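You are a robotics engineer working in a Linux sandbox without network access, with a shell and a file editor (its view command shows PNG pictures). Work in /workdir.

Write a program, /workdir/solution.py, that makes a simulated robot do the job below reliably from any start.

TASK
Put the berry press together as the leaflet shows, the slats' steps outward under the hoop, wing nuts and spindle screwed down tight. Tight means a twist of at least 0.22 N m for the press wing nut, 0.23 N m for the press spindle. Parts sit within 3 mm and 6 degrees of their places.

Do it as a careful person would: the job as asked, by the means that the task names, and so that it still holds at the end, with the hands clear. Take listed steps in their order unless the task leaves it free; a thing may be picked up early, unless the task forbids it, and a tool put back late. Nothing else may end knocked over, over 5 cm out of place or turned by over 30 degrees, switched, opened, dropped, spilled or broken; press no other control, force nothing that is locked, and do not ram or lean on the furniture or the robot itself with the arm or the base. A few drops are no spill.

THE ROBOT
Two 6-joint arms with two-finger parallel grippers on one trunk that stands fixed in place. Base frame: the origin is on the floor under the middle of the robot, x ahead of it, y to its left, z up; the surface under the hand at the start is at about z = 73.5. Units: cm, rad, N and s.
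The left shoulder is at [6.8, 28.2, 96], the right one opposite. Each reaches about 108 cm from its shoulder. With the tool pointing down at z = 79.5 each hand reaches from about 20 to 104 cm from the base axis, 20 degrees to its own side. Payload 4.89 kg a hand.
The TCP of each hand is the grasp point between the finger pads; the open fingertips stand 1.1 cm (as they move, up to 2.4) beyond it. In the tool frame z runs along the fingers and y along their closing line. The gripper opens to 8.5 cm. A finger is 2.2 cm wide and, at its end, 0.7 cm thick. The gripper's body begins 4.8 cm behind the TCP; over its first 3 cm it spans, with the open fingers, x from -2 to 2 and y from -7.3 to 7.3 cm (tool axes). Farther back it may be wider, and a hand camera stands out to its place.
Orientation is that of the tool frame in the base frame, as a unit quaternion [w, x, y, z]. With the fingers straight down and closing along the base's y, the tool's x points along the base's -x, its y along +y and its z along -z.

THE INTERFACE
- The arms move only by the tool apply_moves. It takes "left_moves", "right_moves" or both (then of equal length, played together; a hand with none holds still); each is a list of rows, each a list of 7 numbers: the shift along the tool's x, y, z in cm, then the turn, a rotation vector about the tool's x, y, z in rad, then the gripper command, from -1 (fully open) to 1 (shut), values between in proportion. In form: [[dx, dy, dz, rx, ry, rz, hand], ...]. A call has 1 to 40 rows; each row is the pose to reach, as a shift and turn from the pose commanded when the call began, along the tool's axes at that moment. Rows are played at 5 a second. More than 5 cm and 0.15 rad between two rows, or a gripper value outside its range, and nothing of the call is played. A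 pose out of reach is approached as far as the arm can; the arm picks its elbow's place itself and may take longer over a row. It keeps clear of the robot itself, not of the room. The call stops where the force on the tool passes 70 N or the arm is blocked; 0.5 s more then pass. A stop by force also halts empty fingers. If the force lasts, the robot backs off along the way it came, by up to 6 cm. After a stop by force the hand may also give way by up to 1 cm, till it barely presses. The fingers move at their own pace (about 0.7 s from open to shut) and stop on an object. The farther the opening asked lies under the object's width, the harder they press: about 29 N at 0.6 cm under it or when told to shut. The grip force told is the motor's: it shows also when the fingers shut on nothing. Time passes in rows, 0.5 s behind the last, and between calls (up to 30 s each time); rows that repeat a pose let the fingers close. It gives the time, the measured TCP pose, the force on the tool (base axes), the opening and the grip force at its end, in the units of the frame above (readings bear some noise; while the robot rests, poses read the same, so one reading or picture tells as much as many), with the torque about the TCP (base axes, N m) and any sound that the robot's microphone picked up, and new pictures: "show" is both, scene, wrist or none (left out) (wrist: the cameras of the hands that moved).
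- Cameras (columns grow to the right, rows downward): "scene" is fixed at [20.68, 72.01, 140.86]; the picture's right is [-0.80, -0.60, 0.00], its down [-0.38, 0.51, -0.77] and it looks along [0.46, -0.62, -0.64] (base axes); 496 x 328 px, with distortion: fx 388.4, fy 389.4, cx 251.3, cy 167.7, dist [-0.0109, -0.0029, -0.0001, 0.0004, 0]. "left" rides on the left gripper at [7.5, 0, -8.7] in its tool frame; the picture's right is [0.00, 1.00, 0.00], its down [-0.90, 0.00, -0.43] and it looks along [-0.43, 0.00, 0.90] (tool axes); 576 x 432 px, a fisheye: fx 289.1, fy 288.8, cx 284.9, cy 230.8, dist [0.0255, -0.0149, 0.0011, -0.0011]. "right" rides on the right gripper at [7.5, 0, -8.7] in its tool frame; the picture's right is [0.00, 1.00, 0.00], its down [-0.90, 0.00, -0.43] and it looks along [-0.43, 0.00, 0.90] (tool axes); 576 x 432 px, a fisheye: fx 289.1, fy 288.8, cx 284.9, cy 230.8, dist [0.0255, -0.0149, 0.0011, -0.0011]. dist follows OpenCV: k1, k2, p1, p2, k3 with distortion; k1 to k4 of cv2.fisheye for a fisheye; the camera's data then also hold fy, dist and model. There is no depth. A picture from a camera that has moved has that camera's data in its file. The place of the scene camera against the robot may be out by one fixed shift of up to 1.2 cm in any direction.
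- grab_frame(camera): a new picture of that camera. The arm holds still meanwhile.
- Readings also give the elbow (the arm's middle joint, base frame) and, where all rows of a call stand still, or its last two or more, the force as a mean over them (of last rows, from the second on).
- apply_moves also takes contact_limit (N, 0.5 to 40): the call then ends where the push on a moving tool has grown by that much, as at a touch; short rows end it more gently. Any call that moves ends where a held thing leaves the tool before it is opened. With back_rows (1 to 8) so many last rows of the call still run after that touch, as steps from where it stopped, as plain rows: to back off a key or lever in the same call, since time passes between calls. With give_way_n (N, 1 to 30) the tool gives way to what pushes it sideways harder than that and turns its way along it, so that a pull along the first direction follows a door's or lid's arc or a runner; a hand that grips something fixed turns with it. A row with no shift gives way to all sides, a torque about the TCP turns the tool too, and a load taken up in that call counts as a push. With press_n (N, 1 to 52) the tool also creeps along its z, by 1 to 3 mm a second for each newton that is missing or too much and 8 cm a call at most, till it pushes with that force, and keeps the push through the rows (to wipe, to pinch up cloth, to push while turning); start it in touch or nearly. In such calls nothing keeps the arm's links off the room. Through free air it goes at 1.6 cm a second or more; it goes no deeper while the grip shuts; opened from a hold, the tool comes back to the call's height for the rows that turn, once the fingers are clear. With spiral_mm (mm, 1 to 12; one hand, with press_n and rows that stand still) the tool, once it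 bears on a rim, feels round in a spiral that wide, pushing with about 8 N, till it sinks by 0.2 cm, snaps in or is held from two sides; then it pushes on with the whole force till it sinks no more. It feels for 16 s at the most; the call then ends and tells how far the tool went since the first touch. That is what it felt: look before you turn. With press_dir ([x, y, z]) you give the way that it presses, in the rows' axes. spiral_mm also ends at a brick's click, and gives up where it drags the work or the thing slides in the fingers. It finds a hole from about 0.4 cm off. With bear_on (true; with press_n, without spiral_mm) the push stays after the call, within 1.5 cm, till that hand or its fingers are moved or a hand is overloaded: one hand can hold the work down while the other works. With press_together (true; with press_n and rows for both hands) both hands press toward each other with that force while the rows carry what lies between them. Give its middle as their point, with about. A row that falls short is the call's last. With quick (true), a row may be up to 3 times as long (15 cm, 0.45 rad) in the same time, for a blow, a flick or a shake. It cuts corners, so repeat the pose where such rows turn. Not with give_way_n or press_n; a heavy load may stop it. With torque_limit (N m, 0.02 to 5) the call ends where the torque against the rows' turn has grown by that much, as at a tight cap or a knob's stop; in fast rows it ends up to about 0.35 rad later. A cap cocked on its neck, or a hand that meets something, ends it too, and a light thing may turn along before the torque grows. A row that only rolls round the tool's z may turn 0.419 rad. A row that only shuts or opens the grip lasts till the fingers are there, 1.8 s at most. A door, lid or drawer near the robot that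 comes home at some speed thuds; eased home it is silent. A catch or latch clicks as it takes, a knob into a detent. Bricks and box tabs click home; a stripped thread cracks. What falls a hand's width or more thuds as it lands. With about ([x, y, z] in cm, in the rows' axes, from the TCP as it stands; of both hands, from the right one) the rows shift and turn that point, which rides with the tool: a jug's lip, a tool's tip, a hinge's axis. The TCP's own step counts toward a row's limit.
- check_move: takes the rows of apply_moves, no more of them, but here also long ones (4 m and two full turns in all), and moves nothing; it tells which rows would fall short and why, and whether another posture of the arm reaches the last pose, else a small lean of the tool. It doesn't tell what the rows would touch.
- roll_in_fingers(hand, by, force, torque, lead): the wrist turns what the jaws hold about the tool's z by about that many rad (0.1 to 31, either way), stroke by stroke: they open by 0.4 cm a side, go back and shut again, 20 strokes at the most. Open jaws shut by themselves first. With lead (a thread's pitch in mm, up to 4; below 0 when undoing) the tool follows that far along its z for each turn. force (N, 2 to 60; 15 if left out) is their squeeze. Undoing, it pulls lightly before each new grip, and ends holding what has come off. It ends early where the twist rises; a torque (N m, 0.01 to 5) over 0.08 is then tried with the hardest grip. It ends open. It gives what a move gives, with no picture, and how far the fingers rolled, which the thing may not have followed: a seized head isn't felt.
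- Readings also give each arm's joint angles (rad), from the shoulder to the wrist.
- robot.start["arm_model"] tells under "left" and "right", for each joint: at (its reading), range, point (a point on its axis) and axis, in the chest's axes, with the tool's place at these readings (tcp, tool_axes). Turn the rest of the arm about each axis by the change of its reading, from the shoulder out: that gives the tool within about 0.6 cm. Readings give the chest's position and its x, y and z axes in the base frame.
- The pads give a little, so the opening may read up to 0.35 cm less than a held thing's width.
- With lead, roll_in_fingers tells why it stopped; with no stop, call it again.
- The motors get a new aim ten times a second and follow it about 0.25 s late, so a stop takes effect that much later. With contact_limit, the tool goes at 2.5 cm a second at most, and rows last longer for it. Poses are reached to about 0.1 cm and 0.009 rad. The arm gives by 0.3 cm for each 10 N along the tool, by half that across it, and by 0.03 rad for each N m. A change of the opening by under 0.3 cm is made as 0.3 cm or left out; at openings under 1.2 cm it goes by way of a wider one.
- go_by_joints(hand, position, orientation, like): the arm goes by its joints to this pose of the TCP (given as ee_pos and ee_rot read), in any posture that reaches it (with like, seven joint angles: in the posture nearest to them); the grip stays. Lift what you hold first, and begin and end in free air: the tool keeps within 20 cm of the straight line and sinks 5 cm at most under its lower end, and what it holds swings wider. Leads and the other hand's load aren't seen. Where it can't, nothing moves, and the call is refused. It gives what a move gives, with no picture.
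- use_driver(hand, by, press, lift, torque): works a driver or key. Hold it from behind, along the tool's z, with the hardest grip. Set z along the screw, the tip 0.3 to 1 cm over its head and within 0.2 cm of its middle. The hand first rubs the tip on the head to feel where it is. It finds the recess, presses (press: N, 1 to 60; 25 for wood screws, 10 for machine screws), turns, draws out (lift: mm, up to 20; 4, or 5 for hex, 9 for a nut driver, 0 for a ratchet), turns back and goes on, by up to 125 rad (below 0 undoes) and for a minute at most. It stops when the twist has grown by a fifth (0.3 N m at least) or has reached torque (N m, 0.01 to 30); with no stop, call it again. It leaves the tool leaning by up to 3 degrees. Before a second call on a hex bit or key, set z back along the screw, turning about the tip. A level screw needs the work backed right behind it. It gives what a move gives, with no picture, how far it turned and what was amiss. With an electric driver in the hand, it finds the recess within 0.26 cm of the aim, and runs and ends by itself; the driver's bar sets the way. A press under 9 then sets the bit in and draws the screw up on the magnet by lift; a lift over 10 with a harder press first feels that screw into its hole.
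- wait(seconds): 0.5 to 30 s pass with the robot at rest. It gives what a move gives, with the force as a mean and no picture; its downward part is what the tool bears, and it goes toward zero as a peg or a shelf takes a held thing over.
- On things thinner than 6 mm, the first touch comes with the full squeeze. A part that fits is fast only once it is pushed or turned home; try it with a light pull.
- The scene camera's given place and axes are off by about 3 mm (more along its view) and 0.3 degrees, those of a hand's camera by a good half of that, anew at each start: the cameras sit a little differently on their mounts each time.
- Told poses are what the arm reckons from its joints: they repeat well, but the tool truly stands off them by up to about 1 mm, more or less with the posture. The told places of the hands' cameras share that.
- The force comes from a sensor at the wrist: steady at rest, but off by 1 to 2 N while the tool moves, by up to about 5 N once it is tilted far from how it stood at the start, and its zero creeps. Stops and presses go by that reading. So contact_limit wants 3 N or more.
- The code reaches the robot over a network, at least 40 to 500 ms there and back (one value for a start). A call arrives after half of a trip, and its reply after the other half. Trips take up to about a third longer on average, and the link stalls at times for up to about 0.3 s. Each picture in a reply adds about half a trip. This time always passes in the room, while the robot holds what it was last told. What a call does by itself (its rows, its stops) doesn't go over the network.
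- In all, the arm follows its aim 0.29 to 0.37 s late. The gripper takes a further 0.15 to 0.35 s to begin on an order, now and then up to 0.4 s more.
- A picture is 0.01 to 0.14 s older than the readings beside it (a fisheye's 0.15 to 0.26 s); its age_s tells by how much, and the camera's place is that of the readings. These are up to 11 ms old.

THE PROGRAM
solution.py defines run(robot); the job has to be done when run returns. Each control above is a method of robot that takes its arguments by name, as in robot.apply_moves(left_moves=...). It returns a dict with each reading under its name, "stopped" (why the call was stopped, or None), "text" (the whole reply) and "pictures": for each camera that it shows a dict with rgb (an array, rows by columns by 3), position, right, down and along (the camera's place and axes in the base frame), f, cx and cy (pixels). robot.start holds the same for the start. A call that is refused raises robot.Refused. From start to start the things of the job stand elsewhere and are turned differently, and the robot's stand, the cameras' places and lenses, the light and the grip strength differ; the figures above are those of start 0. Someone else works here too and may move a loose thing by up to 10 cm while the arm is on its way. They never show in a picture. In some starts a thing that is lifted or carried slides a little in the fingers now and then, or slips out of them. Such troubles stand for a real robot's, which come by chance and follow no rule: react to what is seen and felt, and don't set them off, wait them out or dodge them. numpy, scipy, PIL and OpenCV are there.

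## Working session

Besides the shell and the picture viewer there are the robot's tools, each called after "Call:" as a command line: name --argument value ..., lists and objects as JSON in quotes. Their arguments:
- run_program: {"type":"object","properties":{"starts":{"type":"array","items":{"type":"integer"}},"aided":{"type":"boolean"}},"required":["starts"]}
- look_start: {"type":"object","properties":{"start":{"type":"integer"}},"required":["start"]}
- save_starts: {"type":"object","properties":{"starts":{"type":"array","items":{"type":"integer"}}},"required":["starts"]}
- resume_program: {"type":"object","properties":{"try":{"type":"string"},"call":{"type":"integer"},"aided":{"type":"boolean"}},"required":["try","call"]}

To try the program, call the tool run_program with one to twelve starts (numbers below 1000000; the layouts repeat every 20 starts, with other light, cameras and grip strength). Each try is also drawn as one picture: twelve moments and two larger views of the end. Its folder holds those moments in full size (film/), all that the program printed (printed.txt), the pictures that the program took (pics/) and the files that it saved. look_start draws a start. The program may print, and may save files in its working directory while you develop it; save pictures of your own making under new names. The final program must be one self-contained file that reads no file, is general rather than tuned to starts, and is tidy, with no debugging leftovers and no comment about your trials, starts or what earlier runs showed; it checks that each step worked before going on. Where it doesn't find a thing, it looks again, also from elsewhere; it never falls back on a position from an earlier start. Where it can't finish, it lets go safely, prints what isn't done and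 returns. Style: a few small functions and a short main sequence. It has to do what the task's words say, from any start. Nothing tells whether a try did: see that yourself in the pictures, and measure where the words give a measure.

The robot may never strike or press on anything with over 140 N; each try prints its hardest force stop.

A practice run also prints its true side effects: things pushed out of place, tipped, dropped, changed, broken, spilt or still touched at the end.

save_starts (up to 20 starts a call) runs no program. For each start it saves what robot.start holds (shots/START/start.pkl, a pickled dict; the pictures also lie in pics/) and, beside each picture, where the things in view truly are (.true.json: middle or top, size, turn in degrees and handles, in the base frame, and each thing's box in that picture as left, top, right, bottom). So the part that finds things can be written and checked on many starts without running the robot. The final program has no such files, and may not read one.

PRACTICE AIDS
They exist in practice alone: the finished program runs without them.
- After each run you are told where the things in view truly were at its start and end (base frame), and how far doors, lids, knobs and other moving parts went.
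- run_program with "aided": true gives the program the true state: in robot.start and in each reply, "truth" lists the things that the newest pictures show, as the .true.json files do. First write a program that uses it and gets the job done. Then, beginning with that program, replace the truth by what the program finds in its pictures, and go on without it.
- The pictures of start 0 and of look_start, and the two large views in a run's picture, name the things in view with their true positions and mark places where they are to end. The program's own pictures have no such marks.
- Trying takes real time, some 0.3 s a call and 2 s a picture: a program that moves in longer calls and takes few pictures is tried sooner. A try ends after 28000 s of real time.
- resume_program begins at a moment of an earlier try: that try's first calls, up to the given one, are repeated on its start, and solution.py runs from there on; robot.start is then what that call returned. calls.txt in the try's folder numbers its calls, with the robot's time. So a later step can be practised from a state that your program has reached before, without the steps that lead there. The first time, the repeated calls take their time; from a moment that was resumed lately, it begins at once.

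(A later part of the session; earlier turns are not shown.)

```bash
cd /workdir && cat src/g_pick.py src/h_place.py
```

```text
# ---------------------------------------------------------------- picking

PICK_ROOM, RELEASE_ROOM = 1.8, 0.7


def cheapest(options):
    return min(options, key=lambda option: option[0], default=(np.inf, None))


def hand_on(part, frame, hold, width):
    """The tool's pose for a hold, lifted if need be to keep the fingertips off the mat."""
    tips = np.c_[rect(-1.1, 1.1, -width / 2, width / 2), np.full(4, tip_reach(width))]
    sunk = put(frame, part.shape.points)[:, 2].min() + 0.15 - put(frame @ hold, tips)[:, 2].min()
    return moved(frame @ hold, Z * max(0, sunk))


def pick_cost(bench, arm, thing, frame, hold, width):
    """How awkward a hold is on the thing where it lies; one that leaves little of it between the pads is dear."""
    tool = hand_on(thing.part, frame, hold, width)
    x, y, z = put(inv(tool) @ frame, thing.part.shape.points).T
    bite = np.minimum(1.1 - abs(x), tip_reach(width) - z)[abs(y) > width / 2 - 0.12].max(initial=0)
    return (bench.pose_cost(arm, tool, width + PICK_ROOM, Thing(thing.part, inv(hold)), bench.bodies(thing))
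            + 100 * max(0, 0.4 - bite) - 0.01 * norm(frame[:3, 3] - bench.base[:3, 3]))


def best_target(bench, arm, load, width, targets, bodies):
    return cheapest((bench.pose_cost(arm, target @ inv(load.frame), width + RELEASE_ROOM, load, bodies)
                     + 5 * (lean_of(target) > 0.1), target) for target in targets)


def plan_carry(bench, things, holds, targets, surcharge=0):
    """The easiest way to bring one of the things to one of the target poses:
    (cost, arm, thing, the thing's pose, the hold on it, its width there)."""
    options, part = [], things[0].part
    choices = [(thing, frame) for thing in things
               for end in (part.either_end(thing.frame) if part is PILLAR else [thing.frame]) for frame in part.alike(end)]
    for hold, width, cost in sorted(holds, key=lambda entry: entry[2]):
        load, cost = Thing(part, inv(hold)), cost + surcharge
        for arm in bench.arms if cost < cheapest(options)[0] + 0.5 else ():
            at_pick, *choice = cheapest((pick_cost(bench, arm, thing, frame, hold, width), thing, frame)
                                        for thing, frame in choices)
            if cost + at_pick < cheapest(options)[0]:
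                at_place = best_target(bench, arm, load, width, targets, bench.bodies(choice[0]))[0]
                options.append((cost + at_pick + at_place, arm, *choice, hold, width))
    return cheapest(options)


def sight(bench, arm, thing, frame, hold, width):
    """Brings the hand over the thing, looking at it on the way; tells whether it lies as was thought."""
    part, views = thing.part, thing.views
    tool = hand_on(part, frame, hold, width)
    hover = moved(tool, Z * (put(frame, part.shape.points)[:, 2].max() + 1.5 - put(tool, FINGERTIPS)[:, 2].min()))
    arm.width = width + PICK_ROOM
    bench.travel(arm, bench.raised(moved(hover, Z * 5)))
    views.append(arm.look())
    arm.move(hover, pace=3, settle=1)
    views.append(arm.look())
    thing.frame, score = locate(part, frame, views, bench.bodies(thing), retries=3)
    DBG('sight', part.name, arm.side, thing.frame, offset(frame, thing.frame), score)
    if score < SURE:
        bench.misses.append(put(frame, part.shape.heart))
        raise Trouble(f"the {part.name} is not where it was")
    return norm(offset(frame, thing.frame)[3:]) < 0.3


def grasp(bench, arm, thing, hold, width):
    """Grips the thing under the hand."""
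    part, tool = thing.part, hand_on(thing.part, thing.frame, hold, width)
    arm.move(at_height(tool, arm.aim[2, 3] - 1))
    for force in (6, 8):
        if not arm.move(tool, pace=0.4, contact_limit=force) or offset(tool, arm.tool)[2] < 0.3:
            break
    short = offset(tool, arm.tool)[2]
    if short < 0.5:
        arm.grip(0)
    DBG('  gripped', offset(tool, arm.tool), arm.opening, arm.force)
    if short >= 0.5 or abs(arm.opening + 0.1 - width) > 0.4:
        bench.misses.append(put(thing.frame, part.shape.heart))
        raise Trouble(f"the fingers missed the {part.name}")
    bench.loose.remove(thing)
    arm.load = Thing(part, inv(moved(tool, Z * short)) @ thing.frame)


def lift(bench, arm):
    part = arm.load.part
    if arm.move(moved(arm.aim, Z * 3.5), pace=0.5, settle=1, contact_limit=7) and part.lead:
        arm.load = None
        raise Trouble(f"the {part.name} is stuck")
    measure_load(bench, arm, arm.look())


def measure_load(bench, arm, view):
    """Measures how the held part sits between the pads, where it may have slid."""
    part = arm.load.part
    (frame, score), (slipped, better) = (
        fit(part.shape, view.tool @ arm.load.frame, [view], slack, bench.bodies(), view.tool @ pose(Z * 1.5), retries=3)
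        for slack in ([0.03, 0.03, 0.03, 0.003, 0.002, 0.003], [0.5, 0.03, 0.25, 0.01, 0.15, 0.01]))
    DBG('  slip?', offset(arm.load.frame, inv(view.tool) @ slipped), better)
    if better > score + 0.06:
        frame, score = slipped, better
    DBG('  held', offset(arm.load.frame, inv(view.tool) @ frame), score, arm.opening)
    if score < 0.2:
        raise Trouble(f"the {part.name} does not sit in the fingers as it should")
    arm.load.frame = inv(view.tool) @ frame


# ---------------------------------------------------------------- placing

def is_started(bench, arm, place, depth):
    """Whether the held part is a hoop that is over the slats already, or a screw part that is on its thread."""
    miss = offset(bench.base @ place, arm.tool @ arm.load.frame)
    reach = 1.2 if arm.load.part is HOOP else 0.4 if arm.load.part.lead else 0
    return norm(miss[:2]) < reach and -1.5 < miss[2] < depth - 0.3


def line_up(bench, arm, place):
    """Brings the held part to a pose on the base, by sight; gives the tool's pose there."""
    bench.travel(arm, bench.raised(bench.base @ place @ inv(arm.load.frame), arm.load))
    for is_high in (True, False):
        view = arm.look()
        if is_high:
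            measure_load(bench, arm, view)
        bench.refresh_base([view], arm)
        DBG('  miss', offset(arm.tool @ arm.load.frame, bench.base @ place), 'lag', offset(arm.aim, arm.tool))
        goal = bench.base @ place @ inv(arm.load.frame)
        if is_high:
            arm.move(at_height(goal, max(arm.aim[2, 3], goal[2, 3] + 0.8)), goal, pace=3, settle=1)
    return goal


def lower(arm, seat, height, force):
    """Lets the load down to a height over its seat, slowly at the end; gives the height it got to."""
    goal = moved(seat, Z * height)
    near = moved(goal, Z * min(1.2, offset(goal, arm.aim)[2]))
    arm.play(arm.line(arm.aim, near, 0.45) + arm.line(near, goal, 0.13), contact_limit=force)
    DBG('  lowered', offset(seat @ arm.load.frame, arm.tool @ arm.load.frame), arm.force, arm.moment)
    return offset(seat, arm.tool)[2]


def enter(bench, arm, place, depth):
    """Starts the held part into its place; where it lands on the rim, it tries close beside, then lines
    up anew and tries farther out. Gives the tool's pose with the part seated."""
    for radius, count in ((0.09, 4), (0.16, 8), (0.25, 8)):
        hover = line_up(bench, arm, moved(place, Z * (depth + 0.8)))
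        for sidestep in [np.zeros(3)] + [put(turn, Y * radius) for turn in around(count)]:
            seat = moved(hover, (bench.base @ place)[:3, :3] @ sidestep - Z * (depth + 0.8))
            arm.move(moved(seat, Z * (depth + 0.5)))
            if lower(arm, seat, depth - 0.6, 4) < depth - 0.42:
                return seat
    raise Trouble(f"the {arm.load.part.name} does not go into its place")


def wiggle(arm, seat, radius):
    """Stirs and twists the held part a little, under a light push."""
    start = at_height(seat, arm.aim[2, 3]) @ arm.load.frame
    waves = radius * np.sin(np.outer(np.linspace(0, 2 * PI, 40), [2, 3, 5]))
    arm.play([moved(start, [x, y, 0], Z * yaw / 9) @ inv(arm.load.frame) for x, y, yaw in waves],
             press_n=4, press_dir=[-float(share) for share in arm.aim[2, :3]])


def insert(bench, arm, place, depth):
    seat = enter(bench, arm, place, depth)
    for radius in (0, 0.12, 0.2, 0.28):
        if radius:
            wiggle(arm, seat, radius)
        if any(lower(arm, seat, -0.35, force) < 0.25 for force in (8, 10)):
            return
    raise Trouble(f"the {arm.load.part.name} does not go all the way down")


def work_hoop_down(bench, arm, place, depth):
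    """Twists the hoop to and fro, letting it sink as far as it goes without force, till it lies on the steps."""
    def tool_at(height, yaw=0.0):
        return moved(bench.base @ place, Z * height, Z * yaw) @ inv(arm.load.frame)

    height = 0.5 if is_started(bench, arm, place, depth) else depth + 0.1
    if height > depth:
        line_up(bench, arm, moved(place, Z * (depth + 1)))
    arm.move(tool_at(height), pace=0.2, settle=3)
    idle, firm = arm.force[2], 0
    for stroke in range(36):
        arm.move(tool_at(height, 0.11 * (-1) ** stroke), pace=0.4, settle=3)
        firm = firm + 1 if arm.force[2] - idle > 2.2 else 0
        DBG('  hoop', height, arm.force[2] - idle)
        if height < -0.35 or firm >= (3 if height < 0.1 else 6):
            break
        if not firm:
            height -= 0.15 if height > 0.2 else 0.07
    if height > 1:
        raise Trouble("the hoop does not go over the slats")
    arm.move(tool_at(height + 0.08), pace=0.25, settle=1)


def let_go(arm):
    arm.load = None
    arm.grip(arm.opening + 0.15 + RELEASE_ROOM)
    arm.move(arm.aim @ pose(-Z * 4.5), pace=1.5, settle=1)


def check_place(bench, step, views):
    """Notes and tells whether the step's part shows in its place."""
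    part, place, _ = STEPS[step]
    bench.fitted.pop(step, None)
    slack = [0.2, 0.2, 0.2, 0.01, 0.01, 0.3] if part.lead else [0.4, 0.4, 0.3, 0.05, 0.05, 0.05]
    frame, score = likeliest(fit(part.shape, bench.base @ place @ pose(turn=Z * yaw), views, slack, bench.press(), retries=2)
                             for yaw in np.arange(0, PI, 0.3 if part.lead else PI))
    score *= colour_share(part, frame, views, bench.press())
    miss = put(frame, part.shape.heart) - put(bench.base @ place, part.shape.heart)
    DBG('  placed', step, part.name, miss, np.degrees(lean_of(frame)), score, colour_share(part, frame, views, bench.press()))
    if score > 0.33 and norm(miss[:2]) < (0.22 if part is HOOP else 0.35) and abs(miss[2]) < 0.45 and lean_of(frame) < 0.07:
        bench.fitted[step] = inv(bench.base) @ frame if part.lead else place
    return step in bench.fitted


# ---------------------------------------------------------------- screwing

TIGHT = 0.34


def tighten(arm, idle):
    """Turns on in small steps; tells whether the twist has reached the aim."""
    while arm.roll(arm.aim) > -2.85:
        arm.twist(0.05)
        twist = arm.moment[2] - idle
        DBG('  twist', twist, arm.roll(arm.tool), arm.opening)
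        if twist > TIGHT:
            return True
    return False


def regrip(arm, part, axis, height):
    """Opens wide, takes the wrist half a turn back, and grips the part on its thread again."""
    hold, width, _ = part.holds[0]
    arm.load = None
    arm.grip(2 * norm(part.shape.points[:, :2]).max() + 1.1)
    arm.move(arm.rolled(axis + Z * (height + hold[2, 3]), -Z, arm.roll(arm.aim)))
    arm.twist(-PI)
    arm.trim()
    idle = arm.force, arm.moment[2]
    arm.grip(0)
    if abs(arm.opening + 0.1 - width) > 0.4:
        raise Trouble(f"the fingers missed the {part.name}")
    return idle


def screw_down(bench, arm, place, depth):
    """Sets the held part on its thread and turns it, half a turn at a time, till it is tight."""
    part, axis = arm.load.part, (bench.base @ place)[:3, 3]
    if is_started(bench, arm, place, depth):
        seat = moved(arm.aim, Z * (axis[2] - (arm.aim @ arm.load.frame)[2, 3]))
    else:
        wound = arm.rolled(axis, -Z, 2.7) @ arm.load.frame
        seat = enter(bench, arm, pose(place[:3, 3], Z * (yaw_of(wound) - yaw_of(bench.base))), depth)
    idle_force, idle_twist, axis = arm.force, arm.moment[2], (seat @ arm.load.frame)[:3, 3]
    lower(arm, seat, 0, 4)
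    arm.twist(arm.roll(arm.aim) + PI / 2, pace=0.145, axis=axis, press_n=4, torque_limit=0.15)
    height = offset(seat, arm.tool)[2]
    for _ in range(int(2 * height / part.lead) + 8):
        DBG('  stroke', height, arm.tool[2, 3] - seat[2, 3], arm.force - idle_force, arm.moment, arm.opening)
        axis = axis + (arm.force - idle_force) * [0.007, 0.007, 0]
        idle_force, idle_twist = regrip(arm, part, axis, height)
        height = max(0.1, height - part.lead / 2)
        pace = 0.4 if height > 0.22 + part.lead / 2 else 0.145
        stop = arm.twist(arm.roll(arm.aim) + PI / 2, part.lead / 2, pace, torque_limit=0.12)
        if stop and tighten(arm, idle_twist):
            return
    raise Trouble(f"the {part.name} does not get tight")
```

```bash
cd /workdir && cat src/i_job.py src/debug.py build.py resume.py dev.py sum.py lg.sh cl.sh ed.py; ls runs | tail -20; ls shots; nproc; free -g
```

```text
# ---------------------------------------------------------------- the job

def stopovers(bench, part, attitudes, but=None):
    """Free places on the mat before the base where the part can be put down, turned like one of the attitudes."""
    frames = []
    for attitude in attitudes:
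        rest = moved(attitude, -put(attitude, part.shape.heart))
        rest = moved(rest, -Z * put(rest, part.shape.points)[:, 2].min())
        frames += [pose([-15, y, 0]) @ turn @ rest for y in (-8, 0, 8) for turn in around(8)]
    return [bench.mat @ frame for frame in frames if put(frame, part.shape.points)[:, 0].min() > -21
            and gap_to(bench.bodies(but), put(bench.mat @ frame, part.shape.points[::5])) > 1]


def standing_places(bench, part, but=None):
    """Where the part can be stood up: the spindle loosely in the beam, the others on the mat.
    The squat ones also right themselves from a lean."""
    if part is SPINDLE:
        return [bench.base @ pose(Z * 12.5) @ turn for turn in around(16)]
    leans = {NUT: both_ways(X * 0.5), PLUNGER: both_ways(Y * 0.5)}.get(part, [])
    return stopovers(bench, part, [np.eye(4)] + [pose(turn=lean) for lean in leans], but)


def lying_places(bench, part, frame, but=None):
    """Where the part can be laid in the open: a wing nut on the side of its hub, the others turned as they are."""
    return stopovers(bench, part, NUT.alike(NUT.falls[0]) if part is NUT else [frame], but)


def set_down(bench, arm):
    """Puts the held part down, standing if it can be."""
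    load, part = arm.load, arm.load.part
    cost, target = best_target(bench, arm, load, arm.opening, standing_places(bench, part), bench.bodies())
    if cost > 30:
        targets = lying_places(bench, part, arm.tool @ load.frame)
        cost, target = best_target(bench, arm, load, arm.opening, targets, bench.bodies())
    DBG('set down', part.name, cost, target)
    if cost == np.inf:
        raise Trouble(f"there is no room to put the {part.name} down")
    seat = target @ inv(load.frame)
    if target[2, 3] > bench.base[2, 3] + 10:
        seat = enter(bench, arm, inv(bench.base) @ target, 2.8)
    else:
        bench.travel(arm, moved(seat, Z * 2))
    any(lower(arm, seat, -1, force) < 0.3 for force in (3, 4))
    frame = arm.tool @ load.frame
    bench.loose.append(Thing(part, frame if lean_of(frame) > 0.7 else pose(target[:3, 3], Z * yaw_of(frame))))
    let_go(arm)


def plan_fetch(bench, part, place):
    """Plans to take a part straight to its place, else to stand it up first, else to shift it into the open.
    Gives the plan, and whether it leads to the place."""
    things = [thing for thing in bench.loose if thing.part is part]
    if not things:
        raise Trouble(f"no {part.name} was found")
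    direct = plan_carry(bench, things, part.holds, [bench.base @ place @ turn for turn in around(4 if part.lead else part.turns)])
    plan, holds = direct, [*part.holds, *part.spare_holds]
    for thing in things:
        if plan[0] > 10:
            plan = cheapest([plan, plan_carry(bench, [thing], holds, standing_places(bench, part, thing), 8)])
        if plan[0] > 25:
            plan = cheapest([plan, plan_carry(bench, [thing], holds, lying_places(bench, part, thing.frame, thing), 20)])
    DBG('PLAN', part.name, plan[0], plan is direct, plan[1] and plan[1].side, *plan[4:])
    if plan[0] > 70:
        raise Trouble(f"no hand gets at the {part.name}")
    return plan[1:], plan is direct


def fetch(bench, part, place, depth):
    """Gets a part into a hand that can fit it; gives that arm."""
    for _ in range(6):
        (arm, thing, frame, hold, width), is_direct = plan_fetch(bench, part, place)
        if sight(bench, arm, thing, frame, hold, width):
            grasp(bench, arm, thing, hold, width)
            if not (is_direct and is_started(bench, arm, place, depth)):
                lift(bench, arm)
            if is_direct:
                return arm
            set_down(bench, arm)
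    raise Trouble(f"no hand gets a good hold of the {part.name}")


def do_step(bench, step):
    part, place, depth = STEPS[step]
    arm = fetch(bench, part, place, depth)
    if part.lead:
        screw_down(bench, arm, place, depth)
    else:
        target = best_target(bench, arm, arm.load, arm.opening, part.alike(bench.base @ place), bench.bodies())[1]
        if is_started(bench, arm, place, depth):
            target = min(part.alike(target), key=lambda frame: norm(offset(frame, arm.tool @ arm.load.frame)))
        (work_hoop_down if part is HOOP else insert)(bench, arm, inv(bench.base) @ target, depth)
    let_go(arm)
    bench.fitted[step], views = place, [arm.look()]
    bench.refresh_base(views, arm)
    if not check_place(bench, step, views) and not check_place(bench, step, bench.changes(bench.view_press())):
        raise Trouble(f"the {part.name} does not sit in its place")


def free_hands(bench):
    for arm in bench.arms:
        if arm.load:
            set_down(bench, arm)
        elif arm.width == 0:
            let_go(arm)


def get_bearings(bench):
    bench.find_base()
    for arm in bench.arms:
        bench.calibrate(arm)
    bench.mat = bench.base
    bench.first_areas = [bench.view_press(), *bench.view_mat()]
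    bench.survey(bench.first_areas)
    bench.stands = [(STANDS[thing.part], thing.frame) for thing in bench.loose if thing.part in STANDS]


def take_stock(bench):
    """After a trouble: sees anew what sits on the press, and where the other parts lie."""
    free_hands(bench)
    press = bench.view_press()
    views, suspects = bench.changes(press), [STEPS[bench.open_steps()[0]][0]]
    if suspects == [HOOP] and likeliest(bench.perched(HOOP, views))[1] < 0.3:
        suspects.append(SLAT)
    for step, (part, _, _) in enumerate(STEPS):
        if part is HOOP or part in suspects and not part.lead:
            check_place(bench, step, views)
    if bench.open_steps():
        bench.survey([press, *bench.view_mat()])


def run(robot):
    bench = Bench(robot)
    for _ in range(16):
        try:
            take_stock(bench) if bench.first_areas else get_bearings(bench)
            for step in bench.open_steps():
                do_step(bench, step)
            check_place(bench, HOOP_STEP, bench.changes(bench.view_press()))
        except (Trouble, robot.Refused) as trouble:
            print(f"Trouble: {trouble}")
            DBG('TROUBLE', trouble)
        if not bench.open_steps() or bench.vain_searches > 3:
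            break
    try:
        free_hands(bench)
        for arm in bench.arms:
            bench.park(arm)
    except (Trouble, robot.Refused) as trouble:
        print(f"Trouble: {trouble}")
    missing = [STEPS[step][0].name for step in bench.open_steps()]
    print(f"Not fitted: {', '.join(missing)}." if missing else "The press is put together.")



import pickle, time, traceback
np.set_printoptions(precision=2, suppress=True, linewidth=220)
_LOG, _VIEWS, _STATES, _N = [], [], {}, {'calls': 0, 't': 0, 'truth': None, 'bench': None}
def _fmt(x):
    if isinstance(x, np.ndarray) and x.shape == (4, 4):
        return f"{x[:3,3].round(2)}r{np.degrees(Rotation.from_matrix(x[:3,:3]).as_euler('ZYX')).round(1)}"
    if isinstance(x, np.ndarray) and x.shape == (6,): return f"{x[:3].round(2)}d{np.degrees(x[3:]).round(1)}"
    if isinstance(x, (float, np.floating)): return f"{x:.2f}"
    return str(x)
def DBG(*a):
    line = f"c{_N['calls']} v{len(_VIEWS)-1} " + ' '.join(' '.join(map(_fmt, a)).split()).replace('[ ', '[').replace(' ]', ']')
    open('log.txt', 'a').write(line + '\n')
def _state(b):
    names = {v: k for k, v in globals().items() if isinstance(v, Part)}
    return dict(base=b.base.tolist(), mat=None if b.mat is None else b.mat.tolist(), fitted={k: f.tolist() for k, f in b.fitted.items()},
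                stands=[('SLAT' if s is STANDS[SLAT] else 'PILLAR', f.tolist()) for s, f in b.stands], loose=[(names[t.part], t.frame.tolist()) for t in b.loose],
                arms=[dict(mount=a.mount.tolist(), width=a.width, aim=a.aim.tolist(), load=a.load and (names[a.load.part], a.load.frame.tolist())) for a in b.arms])
def _restore(b, s):
    b.base = np.array(s['base']); b.mat = np.array(s.get('mat') or s['base'])
    b.fitted = {k: np.array(f) for k, f in (s['fitted'].items() if isinstance(s['fitted'], dict) else enumerate(f for _, f in s['fitted']))}
    b.stands = [(STANDS[globals()[n]], np.array(f)) for n, f in s.get('stands', [])]
    b.loose = [Thing(globals()[n], np.array(f)) for n, f in s['loose']]
    for a, d in zip(b.arms, s['arms']):
        a.mount[:] = d['mount']; a.width = d['width']; a.aim = np.array(d['aim'])
        a.load = d['load'] and Thing(globals()[d['load'][0]], np.array(d['load'][1]))
class _Spy:
    def __init__(s, robot): s._r = robot; s.start = robot.start; s.Refused = robot.Refused
    def __getattr__(s, name):
        def call(**kw):
            b = _N['bench']
            if b is not None and getattr(b, 'base', None) is not None: _STATES[_N['calls']] = _state(b)
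            r = getattr(s._r, name)(**kw)
            _N['calls'] += 1
            if r.get('truth'): _N['truth'] = r['truth']
            if name != 'grab_frame':
                extra = [l for l in r['text'].splitlines() if not l.startswith(('t:', 'left_', 'right_', 'chest', 'left joints', 'right joints')) and 'changed by as much as was asked' not in l]
                if extra: DBG('TEXT', extra)
                side = 'left' if 'left_moves' in kw or kw.get('hand') == 'left' else 'right'
                open('calls_log.txt', 'a').write(f"c{_N['calls']} t{r.get('t')} {name} {side} n{len(kw.get(side+'_moves', []))} { {k: v for k, v in kw.items() if 'moves' not in k} } p{r.get(side+'_ee_pos')} q{r.get(side+'_joint angles', [0])[-1]} f{r.get(side+'_contact_force')} m{r.get(side+'_moment')} o{r.get(side+'_opening')} g{r.get(side+'_finger_force')} {(r.get('stopped') or '')[:70]}\n")
            return r
        return call
_look = Arm.look
def _look2(self):
    v = _look(self)
    _VIEWS.append(dict(side=self.side, told=v.told, tool=v.tool, opening=self.opening, mount=self.mount, call=_N['calls']))
    return v
Arm.look = _look2
_init = Bench.__init__
def _init2(self, robot): _N['bench'] = self; _init(self, robot)
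Bench.__init__ = _init2
_main = run
def run(robot):
    t = time.time(); c = time.process_time()
    try: _main(_Spy(robot))
    except Exception: DBG('CRASH', traceback.format_exc()); raise
    finally:
        DBG('END real', time.time() - t, 'cpu', time.process_time() - c)
        if _N['bench'] is not None and getattr(_N['bench'], 'base', None) is not None: _STATES[_N['calls']] = _state(_N['bench'])
        pickle.dump(dict(views=_VIEWS, states=_STATES), open('dbg.pkl', 'wb'))
import sys,glob
mode=sys.argv[1]
s=''.join(open(f).read() for f in sorted(glob.glob('/workdir/src/[a-z]_*.py')))
if mode=='final':
    s=''.join(l for l in s.splitlines(True) if not l.strip().startswith('DBG(')).rstrip()+'\n'
else:
    s+=open('/workdir/src/debug.py').read()
    for f in sys.argv[2:]: s+=open(f).read()
compile(s,'solution.py','exec')
open('/workdir/solution.py','w').write(s); print(len(s.splitlines()),'lines')
"""python3 resume.py TRY CALL body.py : builds a dev solution that restores the bench state and runs body (def main(bench))"""
import sys,pickle,subprocess
d,call,body=sys.argv[1],int(sys.argv[2]),sys.argv[3]
S=pickle.load(open(f'/workdir/runs/{d}/dbg.pkl','rb'))['states']
st=S[max(k for k in S if k<=call)]
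open('/tmp/_x.py','w').write(f"\n_ST={st!r}\n"+open(body).read()+f"\ndef _main(robot):\n    _N['calls']={call}\n    bench=Bench(robot); _restore(bench,_ST); main(bench)\n")
subprocess.run(['python3','/workdir/build.py','dev','/tmp/_x.py'])
import glob,os,sys,json,pickle,time
from vis import load,mont,plane,grid
for f in sorted(glob.glob('/workdir/src/[a-z]_*.py')): exec(compile(open(f).read(),f,'exec'))
np.set_printoptions(precision=3,suppress=True,linewidth=200)
CAM={'left':[7.45,0.025,-8.79],'right':[7.53,-0.16,-8.655]}
def mkview(path,opening=8.5,mount=None):
    c=load(path); side='left' if 'left' in os.path.basename(path) else 'right'
    v=View(c,np.eye(4),opening,np.zeros(6) if mount is None else mount)
    M=pose(CAM[side]); M[:3,:3]=np.array([[0,1,0],[-0.9029,0,-0.4299],[-0.4299,0,0.9029]]).T
    v.tool=v.told@inv(M); v.raw=c; return v
def overlay(v,items,blockers=(),size=500,margin=12,draw=True):
    pts=[]
    for sh,fr in items:
        p,_=sh.edges(fr,v.camera[:3,3]); pts.append(v.pixels(p[v.shows(p,blockers)]))
    px=np.vstack(pts)
    if not len(px): return np.zeros((size,size,3),np.uint8)
    c=(px.min(0)+px.max(0))/2; s=size/((px.max(0)-px.min(0)).max()+2*margin)
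    im=cv2.warpAffine(np.clip(v.rgb,0,255).astype(np.uint8),np.array([[-s,0,size/2+s*c[0]],[0,-s,size/2+s*c[1]]]),(size,size),flags=cv2.INTER_CUBIC)
    if draw:
        for q in (c-px)*s+size/2: cv2.circle(im,(int(q[0]*16),int(q[1]*16)),14,(0,255,60),-1,cv2.LINE_AA,4)
    return im
def measure(make,par,frame,views,slack,free=None,blockers=(),calibrate=False,reaches=(4,3,2,2,2,1.5,1.5)):
    """fit shape parameters together with the pose"""
    par=dict(par); free=free or list(par); guess=frame
    for reach in reaches:
        sh=make(**par); A=[];B=[];W=[]
        dS=[]
        for k in free:
            for e in (1e-4,-1e-4):
                s2=make(**{**par,k:par[k]+e}).samples
                if len(s2)==len(sh.samples): dS.append((s2[:,0]-sh.samples[:,0])/e); break
        from scipy.spatial import cKDTree
        tree=cKDTree(sh.samples[:,0])
        for v in views:
            rows,m,w=edge_equations(v,sh,frame,pose(frame[:3,3]),reach,blockers)
            idx=tree.query(put(inv(frame),v.match(sh,frame,reach,blockers)[0]))[1]
            A.append(np.c_[rows,np.stack([np.sum(rows[:,:3]*(d[idx]@frame[:3,:3].T),1) for d in dS],1)]);B.append(m);W.append(w)
        A=np.vstack(A);B=np.concatenate(B);W=np.concatenate(W)
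        K=np.diag(np.r_[slack,np.array([.3]*3+[.006]*3)*(1 if calibrate else 1e-4),[0.3]*len(free)]**-2.)
        gone=np.r_[offset(guess,frame),views[0].mount*calibrate,np.zeros(len(free))];x=np.zeros(len(K))
        for sc in (reach,reach/2,reach/3,reach/4):
            Wt=A.T*W/(1+((B-A@x)/sc)**2)**2; x=np.linalg.solve(Wt@A+K,Wt@B-K@gone)
        frame=moved(frame,x[:3],x[3:6]); views[0].mount+=x[6:12]*calibrate
        for k,d in zip(free,x[12:]): par[k]+=d
    print({k:round(float(v),3) for k,v in par.items()},show(frame),'mount',views[0].mount)
    return par,frame
def show(f): return f"{f[:3,3].round(2)} rot {np.degrees(Rotation.from_matrix(f[:3,:3]).as_euler('ZYX')).round(1)}"
def DBG(*a): print(*[show(x) if isinstance(x,np.ndarray) and x.shape==(4,4) else x for x in a])
class Run:
    """a dev try: views and states by index"""
    def __init__(s,d):
        s.d=d; D=pickle.load(open(glob.glob(d+'/**/dbg.pkl',recursive=True)[0],'rb')); s.views,s.states=D['views'],D['states']
        s.files=[f for f in sorted(glob.glob(d+'/pics/*.png'),key=lambda f:int(os.path.basename(f).split('_')[0])) if 'scene' not in f][-len(s.views):]
    def view(s,i):
        m=s.views[i]; c=load(s.files[i]); assert np.allclose(c['position'],m['told'][:3,3],atol=.02)
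        v=View(c,m['tool'],m['opening'],m['mount']); v.raw=c; return v
    def bench(s,call):
        st=s.states[max(k for k in s.states if k<=call)]; b=fake_bench(0)
        _restore(b,st)
        return b
def fake_bench(i):
    class R: start=pickle.load(open(f'/workdir/shots/{i}/start.pkl','rb'))
    return Bench(R)
_d=open('/workdir/src/debug.py').read(); exec(_d[_d.index('def _restore'):_d.index('class _Spy')])
"""python3 sum.py 037 : one line per try"""
import sys,glob,re
for d in sorted(glob.glob(f'/workdir/runs/{sys.argv[1]}_*')):
    L=open(d+'/log.txt').read().splitlines()
    print(d.split('/')[-1],L[-1][:50],'|','; '.join(re.sub(r' v\d+ TROUBLE( the)?','',l)[:60] for l in L if 'TROUBLE' in l or 'CRASH' in l))
#!/bin/bash
awk -v a=$2 -v b=$3 '{n=substr($1,2)+0; if(n>=a&&n<=b) print}' /workdir/runs/$1/log.txt | grep -v " survey " | cut -c1-${4:-170}
#!/bin/bash
# cl.sh RUN a b : calls ; lg RUN a b : log
awk -v a=$2 -v b=$3 '{n=substr($1,2)+0; if(n>=a&&n<=b) print}' /workdir/runs/$1/calls_log.txt | sed "s/apply_moves //; s/, /,/g; s/'//g; s/contact_limit: /cl/; s/stopped in row/STOP/; s/ (left hand).*//; s/ (right hand).*//" | cut -c1-150
def sub(f,a,b):
    f='/workdir/src/'+f; s=open(f).read(); assert s.count(a)==1,(f,s.count(a),a); open(f,'w').write(s.replace(a,b))
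def between(f,a,b,new):
    p='/workdir/src/'+f; s=open(p).read(); i=s.index(a); j=s.index(b,i) if b else len(s); open(p,'w').write(s[:i]+new+s[j:])
032_start6
033_start6
034_start6
035_start6
036_start19
036_start6
036_start7
036_start9
037_start10
037_start11
037_start12
037_start15
037_start16
037_start17
037_start18
037_start20
037_start21
037_start22
037_start23
037_start26
0
1
10
11
12
13
14
15
16
17
18
19
2
3
4
5
6
7
8
9
2
               total        used        free      shared  buff/cache   available
Mem:               3           0           3           0           0           3
Swap:              0           0           0
```

```bash
cd /workdir && cat runs/03[67]*/log.txt | grep " TEXT " | sed 's/^c[0-9]* v[0-9-]* //' | sed 's/[0-9.]\+/N/g' | sort | uniq -c | sort -rn | cut -c1-420 | head -30; python3 sum.py 037 | cut -c1-700
```

```text
     23 TEXT ['stopped in row N (right hand): the torque grew by the amount asked; the commanded pose is now the measured one']
     16 TEXT ['stopped in row N (left hand): the torque grew by the amount asked; the commanded pose is now the measured one']
      5 TEXT ['stopped in row N (right hand): the held thing left the tool; the commanded pose is now the measured one']
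      3 TEXT ['stopped in row N (left hand): the held thing left the tool; the commanded pose is now the measured one']
      3 TEXT ['heard: thud', 'stopped in row N (left hand): the held thing left the tool; the commanded pose is now the measured one']
      2 TEXT ['left hand out of reach, approached as far as the arm can: row N (row N: the arm would meet the other arm; short by N cm and N rad)']
      1 TEXT ['right hand out of reach, approached as far as the arm can: row N (row N: joint N at its end (N is at the shoulder); short by N cm and N rad)']
037_start10 c902 v259 END real 4650.86 cpu 622.31 | c239 plunger is not where it was; c527 fingers missed the spindle; c557 spindle slipped out of the fingers; c686 fingers missed the spindle; c689 right arm fell short of its goal; c691 left arm fell short of its goal; c711 base was not found; c732 base was not found; c753 base was not found; c774 base was not found; c795 base was not found; c816 base was not found; c837 base was not found; c858 base was not found; c879 base was not found; c900 base was not found
037_start11 c567 v119 END real 2685.69 cpu 166.52 | 
037_start12 c586 v121 END real 2720.59 cpu 173.15 | 
037_start15 c1464 v218 END real 5347.32 cpu 271.93 | c506 fingers missed the spindle; c594 spindle does not go into its place; c652 spindle does not go into its place; c710 spindle does not go into its place; c768 spindle does not go into its place; c826 spindle does not go into its place; c884 spindle does not go into its place; c942 spindle does not go into its place; c1000 spindle does not go into its place; c1058 spindle does not go into its place; c1116 spindle does not go into its place; c1174 spindle does not go into its place; c1232 spindle does not go into its place; c1290 spindle does not go into its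 place; c1348 spindle does not go into its place; c1406 spindle does not go into it
037_start16 c689 v152 END real 3772.75 cpu 634.53 | c181 slat slipped out of the fingers; c241 slat is not where it was
037_start17 c529 v203 END real 6061.52 cpu 2740.12 | c111 slat does not go all the way down; c148 slat slipped out of the fingers; c267 no hand gets at the slat; c288 no hand gets at the slat; c308 no hand gets at the slat; c328 no hand gets at the slat; c348 no hand gets at the slat; c368 no hand gets at the slat; c388 no hand gets at the slat; c408 no hand gets at the slat; c428 no hand gets at the slat; c448 no hand gets at the slat; c468 no hand gets at the slat; c488 no hand gets at the slat; c508 no hand gets at the slat; c528 no hand gets at the slat
037_start18 c562 v119 END real 2536.76 cpu 169.39 | 
037_start20 c1515 v439 END real 8825.48 cpu 3104.50 | c239 hoop does not sit in its place; c263 slat is not where it was; c300 slat is not where it was; c344 slat is not where it was; c436 no hand gets a good hold of the slat; c534 no hand gets a good hold of the slat; c632 no hand gets a good hold of the slat; c730 no hand gets a good hold of the slat; c828 no hand gets a good hold of the slat; c926 no hand gets a good hold of the slat; c1024 no hand gets a good hold of the slat; c1122 no hand gets a good hold of the slat; c1220 no hand gets a good hold of the slat; c1318 no hand gets a good hold of the slat; c1416 no hand gets a good hold of the slat; c1514 no hand gets a good hold of the 
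037_start21 c700 v149 END real 3662.39 cpu 320.87 | c235 hoop does not sit in its place; c547 fingers missed the spindle
037_start22 c878 v264 END real 4819.93 cpu 898.29 | c211 slat does not go all the way down; c560 fingers missed the wing nut; c609 no hand gets at the wing nut; c629 no hand gets at the wing nut; c649 no wing nut was found; c669 no wing nut was found; c693 wing nut is not where it was; c717 wing nut is not where it was; c737 no wing nut was found; c757 no hand gets at the wing nut; c777 no hand gets at the wing nut; c797 no hand gets at the wing nut; c817 no hand gets at the wing nut; c837 no wing nut was found; c857 no hand gets at the wing nut; c877 no hand gets at the wing nut
037_start23 c846 v218 END real 6108.27 cpu 1608.07 | c89 slat slipped out of the fingers; c137 slat does not go all the way down; c277 no slat was found; c296 no slat was found; c321 slat is not where it was; c340 no slat was found; c360 no hand gets at the slat; c464 plunger is not where it was; c718 right arm fell short of its goal; c740 left arm fell short of its goal
037_start26 c553 v136 END real 2577.58 cpu 194.94 | c493 left arm fell short of its goal; c523 base is not where it was; c525 base is not where it was; c527 base is not where it was; c529 base is not where it was; c531 base is not where it was; c533 base is not where it was; c535 base is not where it was; c537 base is not where it was; c539 base is not where it was; c541 base is not where it was; c543 base is not where it was; c545 base is not where it was; c547 base is not where it was; c549 base is not where it was; c551 base is not where it was
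```

```bash
cd /workdir && ./lg.sh 037_start17 96 150 200; echo; ./cl.sh 037_start17 138 149; echo; ./lg.sh 037_start23 76 90 200;  ./cl.sh 037_start23 80 89; echo; ./lg.sh 037_start16 168 182 200; ./cl.sh 037_start16 172 181
```

```text
c96 v35 lowered [0.09 0.08 1.76]d[-0. -0.1 -0.1] [-0.2 -0.9 0.] [0.14 -0.04 0.01]
c98 v35 lowered [-0.03 -0.02 1.64]d[0.2 0.2 0.4] [1.1 -1.7 0.2] [0.09 0.02 -0.01]
c100 v35 lowered [-0.02 -0.02 0.86]d[-0.2 -0.1 -0.1] [0.5 -1.9 0.6] [0.17 0.05 0.02]
c101 v35 lowered [-0.02 -0.03 0.52]d[-0.2 -0.1 -0.1] [0.2 -1.8 1.6] [0.14 0.12 0.01]
c102 v35 lowered [-0.01 -0.02 0.51]d[-0.3 -0.1 -0.1] [-0.1 -2.2 1.2] [0.1 0.11 0.01]
c104 v35 lowered [0.02 0.04 0.51]d[0.3 -0.1 0.1] [0.4 -2. 0.5] [0.18 0.1 -0.01]
c105 v35 lowered [-0.02 -0.01 0.52]d[-0.2 0. 0.2] [0.6 -1.3 0.3] [0.15 0.05 0.]
c107 v35 lowered [0.04 0.06 0.5]d[-0.1 -0.2 0.2] [0.3 -1. 0.1] [0.12 0. 0.]
c108 v35 lowered [-0. -0.01 0.49]d[0.1 0.1 -0.3] [0.4 -1.1 0.6] [0.16 -0.14 -0.01]
c110 v35 lowered [-0.04 -0.03 0.45]d[0.2 0.1 0.1] [0.5 -1.2 0.9] [0.19 0.01 0.]
c111 v35 lowered [0.02 0.05 0.46]d[0.1 -0.1 0.1] [0. -0.8 0.6] [0.07 -0.04 0.]
c111 v35 TROUBLE the slat does not go all the way down
c111 v35 set down slat 0.00 [47.46 -11.48 74.33]r[-135. 0. 0.]
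c113 v35 lowered [-0.04 0.13 0.55]d[-0.2 0. 0.1] [0.1 -0.5 -0.2] [0.05 0. -0.01]
c114 v35 lowered [0. 0.08 0.54]d[-0.1 -0.1 0.] [0.3 -0.4 0.2] [0.08 0.04 0.]
c123 v38 base [-0.14 -0.05 0.]d[-0. -0. 0.4] 0.76
c123 v38 placed 0 slat [0.01 -0.02 0.07] 0.30 0.68 1.00
c123 v38 placed 1 slat [0.02 0.03 0.12] 0.28 0.71 1.00
c123 v38 placed 2 slat [-0.42 -0.34 -0.51] 1.29 0.09 0.26
c123 v38 placed 3 slat [0.54 -0.36 -0.24] 5.50 0.13 0.26
c123 v38 placed 4 slat [-0.25 0.34 -0.04] 2.10 0.18 0.42
c123 v38 placed 5 slat [-0.6 -0.31 -0.02] 2.50 0.13 0.29
c123 v38 placed 6 slat [0.04 -0.14 0.07] 2.96 0.16 0.34
c123 v38 placed 7 slat [-0.7 -0.25 -0.11] 4.61 0.12 0.25
c123 v38 placed 8 hoop [-0.1 0. -0.34] 1.38 0.00 0.00
c137 v44 strays hoop [0.49, 0.0]
c137 v44 at hoop [-11.84 31.81 0.84]r[116.8 0.6 -0.2] 0.49
c137 v44 PLAN slat 0.35 True left [0. 0. 8.15]r[-90. 0. 180.] 1.10
c142 v46 sight slat left [62.55 29.27 74.36]r[-179.8 -0.1 -0.] [-0.03 0.08 0.01]d[0.1 0.1 1.7] 0.53
c145 v46 gripped [0.01 0.01 0.07]d[0.2 0.3 -0.5] 1.11 [0.5 -1.5 0.]
c147 v47 slip? [-2.63 0.03 -0.47]d[-0.2 -22. 0.] 0.29
c147 v47 held [-2.63 0.03 -0.47]d[-0.2 -22. 0.] 0.29 0.63
c148 v47 TEXT ['heard: thud', 'stopped in row 22 (left hand): the held thing left the tool; the commanded pose is now the measured one']
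c148 v47 TROUBLE the slat slipped out of the fingers

c138 t463.9 right n14 {} p[41.04,-58.76,106.0] q-0.792 f[-0.8,-0.5,0.0] m[0.08,-0.12,-0.02] o8.51 g0.0 
c139 t469.8 left n18 {} p[62.38,29.08,94.0] q-1.606 f[-0.2,-0.1,0.0] m[0.0,-0.03,0.01] o2.96 g0.1 
c141 t472.3 left n4 {} p[62.58,29.27,86.87] q-1.618 f[0.6,-0.7,0.0] m[0.09,0.08,0.03] o2.96 g0.0 
c143 t476.1 left n1 {} p[62.59,29.27,85.89] q-1.587 f[-0.1,-0.9,0.4] m[0.14,-0.04,0.01] o2.96 g0.0 
c144 t478.9 left n9 {cl6} p[62.58,29.27,82.58] q-1.588 f[0.5,-1.4,0.1] m[0.19,0.06,0.01] o2.96 g0.0 
c145 t481.0 left n3 {} p[62.57,29.27,82.58] q-1.588 f[0.5,-1.5,0.0] m[0.2,0.06,0.01] o1.11 g32.5 
c146 t483.9 left n9 {cl7} p[62.53,29.25,86.01] q-1.588 f[0.2,-1.3,-0.7] m[0.17,0.02,0.0] o0.63 g31.9 
c148 t490.3 left n26 {} p[65.49,-2.58,99.88] q0.85 f[0.2,-1.2,-0.5] m[0.14,0.06,-0.06] o0.0 g26.7 STOP 22
c149 t492.8 left n3 {} p[65.51,-2.56,99.88] q0.85 f[0.7,-1.2,-0.7] m[0.14,0.11,-0.07] o0.81 g0.1 

c76 v29 lowered [-0.01 -0.05 -0.02]d[0. -0.2 -0.1] [-0.5 -1.1 6.1] [0.05 -0.06 -0.01]
c79 v30 base [-0. 0.02 0.]d[0. -0. 0.] 0.71
c79 v30 placed 1 slat [-0.05 0.01 -0.02] 0.42 0.75 0.94
c79 v30 PLAN slat 0.34 True left [0. 0. 8.15]r[-90. 0. 180.] 1.10
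c83 v32 sight slat left [80.01 39.13 74.18]r[-179.8 -0.2 0.] [-0.05 -0.09 0.]d[-0. 0.3 0.7] 0.70
c86 v32 gripped [-0.07 -0.01 -0.02]d[-0.2 -0.1 -0.] 1.07 [0.2 -0.5 0.2]
c88 v33 slip? [0.89 -0.02 0.02]d[0.2 4.6 -0.] 0.43
c88 v33 held [0.89 -0.02 0.02]d[0.2 4.6 -0.] 0.43 0.44
c89 v33 TEXT ['stopped in row 3 (left hand): the held thing left the tool; the commanded pose is now the measured one']
c89 v33 TROUBLE the slat slipped out of the fingers
c80 t258.1 left n14 {} p[80.02,39.21,93.98] q-1.726 f[0.0,-0.9,-0.7] m[0.11,0.0,-0.01] o2.88 g0.0 
c82 t260.6 left n4 {} p[80.03,39.2,86.63] q-1.726 f[-0.2,-0.5,-0.5] m[0.05,-0.02,0.01] o2.88 g0.1 
c84 t264.6 left n1 {} p[79.97,39.12,85.59] q-1.712 f[0.5,-0.6,-0.3] m[0.07,0.07,0.0] o2.88 g0.1 
c85 t267.6 left n9 {cl6} p[79.97,39.13,82.3] q-1.712 f[-0.1,-0.4,-0.5] m[0.03,0.01,0.01] o2.88 g0.1 
c86 t269.9 left n3 {} p[79.97,39.12,82.3] q-1.712 f[0.2,-0.5,0.2] m[0.04,0.07,0.01] o1.07 g37.4 
c87 t272.9 left n9 {cl7} p[79.96,39.09,85.83] q-1.71 f[-0.2,-0.1,-1.1] m[0.04,0.14,-0.03] o0.44 g32.8 
c89 t275.6 left n25 {} p[79.98,39.12,95.58] q-1.712 f[0.3,-0.4,-0.8] m[0.05,0.06,-0.03] o0.0 g29.9 STOP 3

c168 v55 lowered [-0.06 0.05 -0.05]d[0. -0.2 0.3] [-0.3 0.5 4.9] [-0.01 0.11 -0.02]
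c171 v56 base [-0.01 -0.02 0.]d[0. 0. -0.] 0.72
c171 v56 placed 5 slat [-0.13 -0.02 0.09] 2.14 0.60 1.00
c171 v56 PLAN slat 0.46 True left [-0. 0. 8.15]r[90. 0. 180.] 1.10
c175 v58 sight slat left [70.01 25.73 74.25]r[-179.9 -0.1 -0.1] [-0.03 0.08 0.01]d[0. 0.2 -0.5] 0.81
c178 v58 gripped [-0.09 0.12 0.07]d[-0.1 0.2 0.1] 1.13 [0.2 0.2 0.5]
c180 v59 slip? [0.15 -0.06 -0.11]d[0.7 -0.2 -0.] 0.79
c180 v59 held [0.15 -0.06 -0.11]d[0.7 -0.2 -0.] 0.79 1.13
c181 v59 TEXT ['heard: thud', 'stopped in row 5 (left hand): the held thing left the tool; the commanded pose is now the measured one']
c181 v59 TROUBLE the slat slipped out of the fingers
c172 t387.9 left n23 {} p[69.92,25.72,94.07] q1.628 f[-0.3,-0.2,-0.3] m[0.03,-0.05,-0.04] o2.92 g0.1 
c174 t389.5 left n4 {} p[69.92,25.71,86.77] q1.628 f[1.1,0.4,-0.1] m[-0.08,0.17,-0.01] o2.92 g0.0 
c176 t392.6 left n1 {} p[69.9,25.78,85.79] q1.618 f[-0.4,-0.5,0.8] m[0.06,-0.05,-0.01] o2.92 g0.0 
c177 t395.1 left n9 {cl6} p[69.93,25.83,82.47] q1.618 f[0.1,0.2,0.3] m[-0.04,0.02,0.0] o2.92 g0.0 
c178 t397.0 left n3 {} p[69.93,25.83,82.46] q1.618 f[0.2,0.2,0.5] m[-0.05,0.03,0.0] o1.13 g24.8 
c179 t399.4 left n9 {cl7} p[69.91,25.8,85.99] q1.618 f[0.4,-0.6,-0.8] m[0.08,0.07,-0.05] o1.13 g24.1 
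c181 t401.2 left n14 {} p[69.85,25.81,99.7] q1.618 f[0.5,-0.4,-0.6] m[0.04,0.1,-0.02] o0.0 g20.0 STOP 5
```

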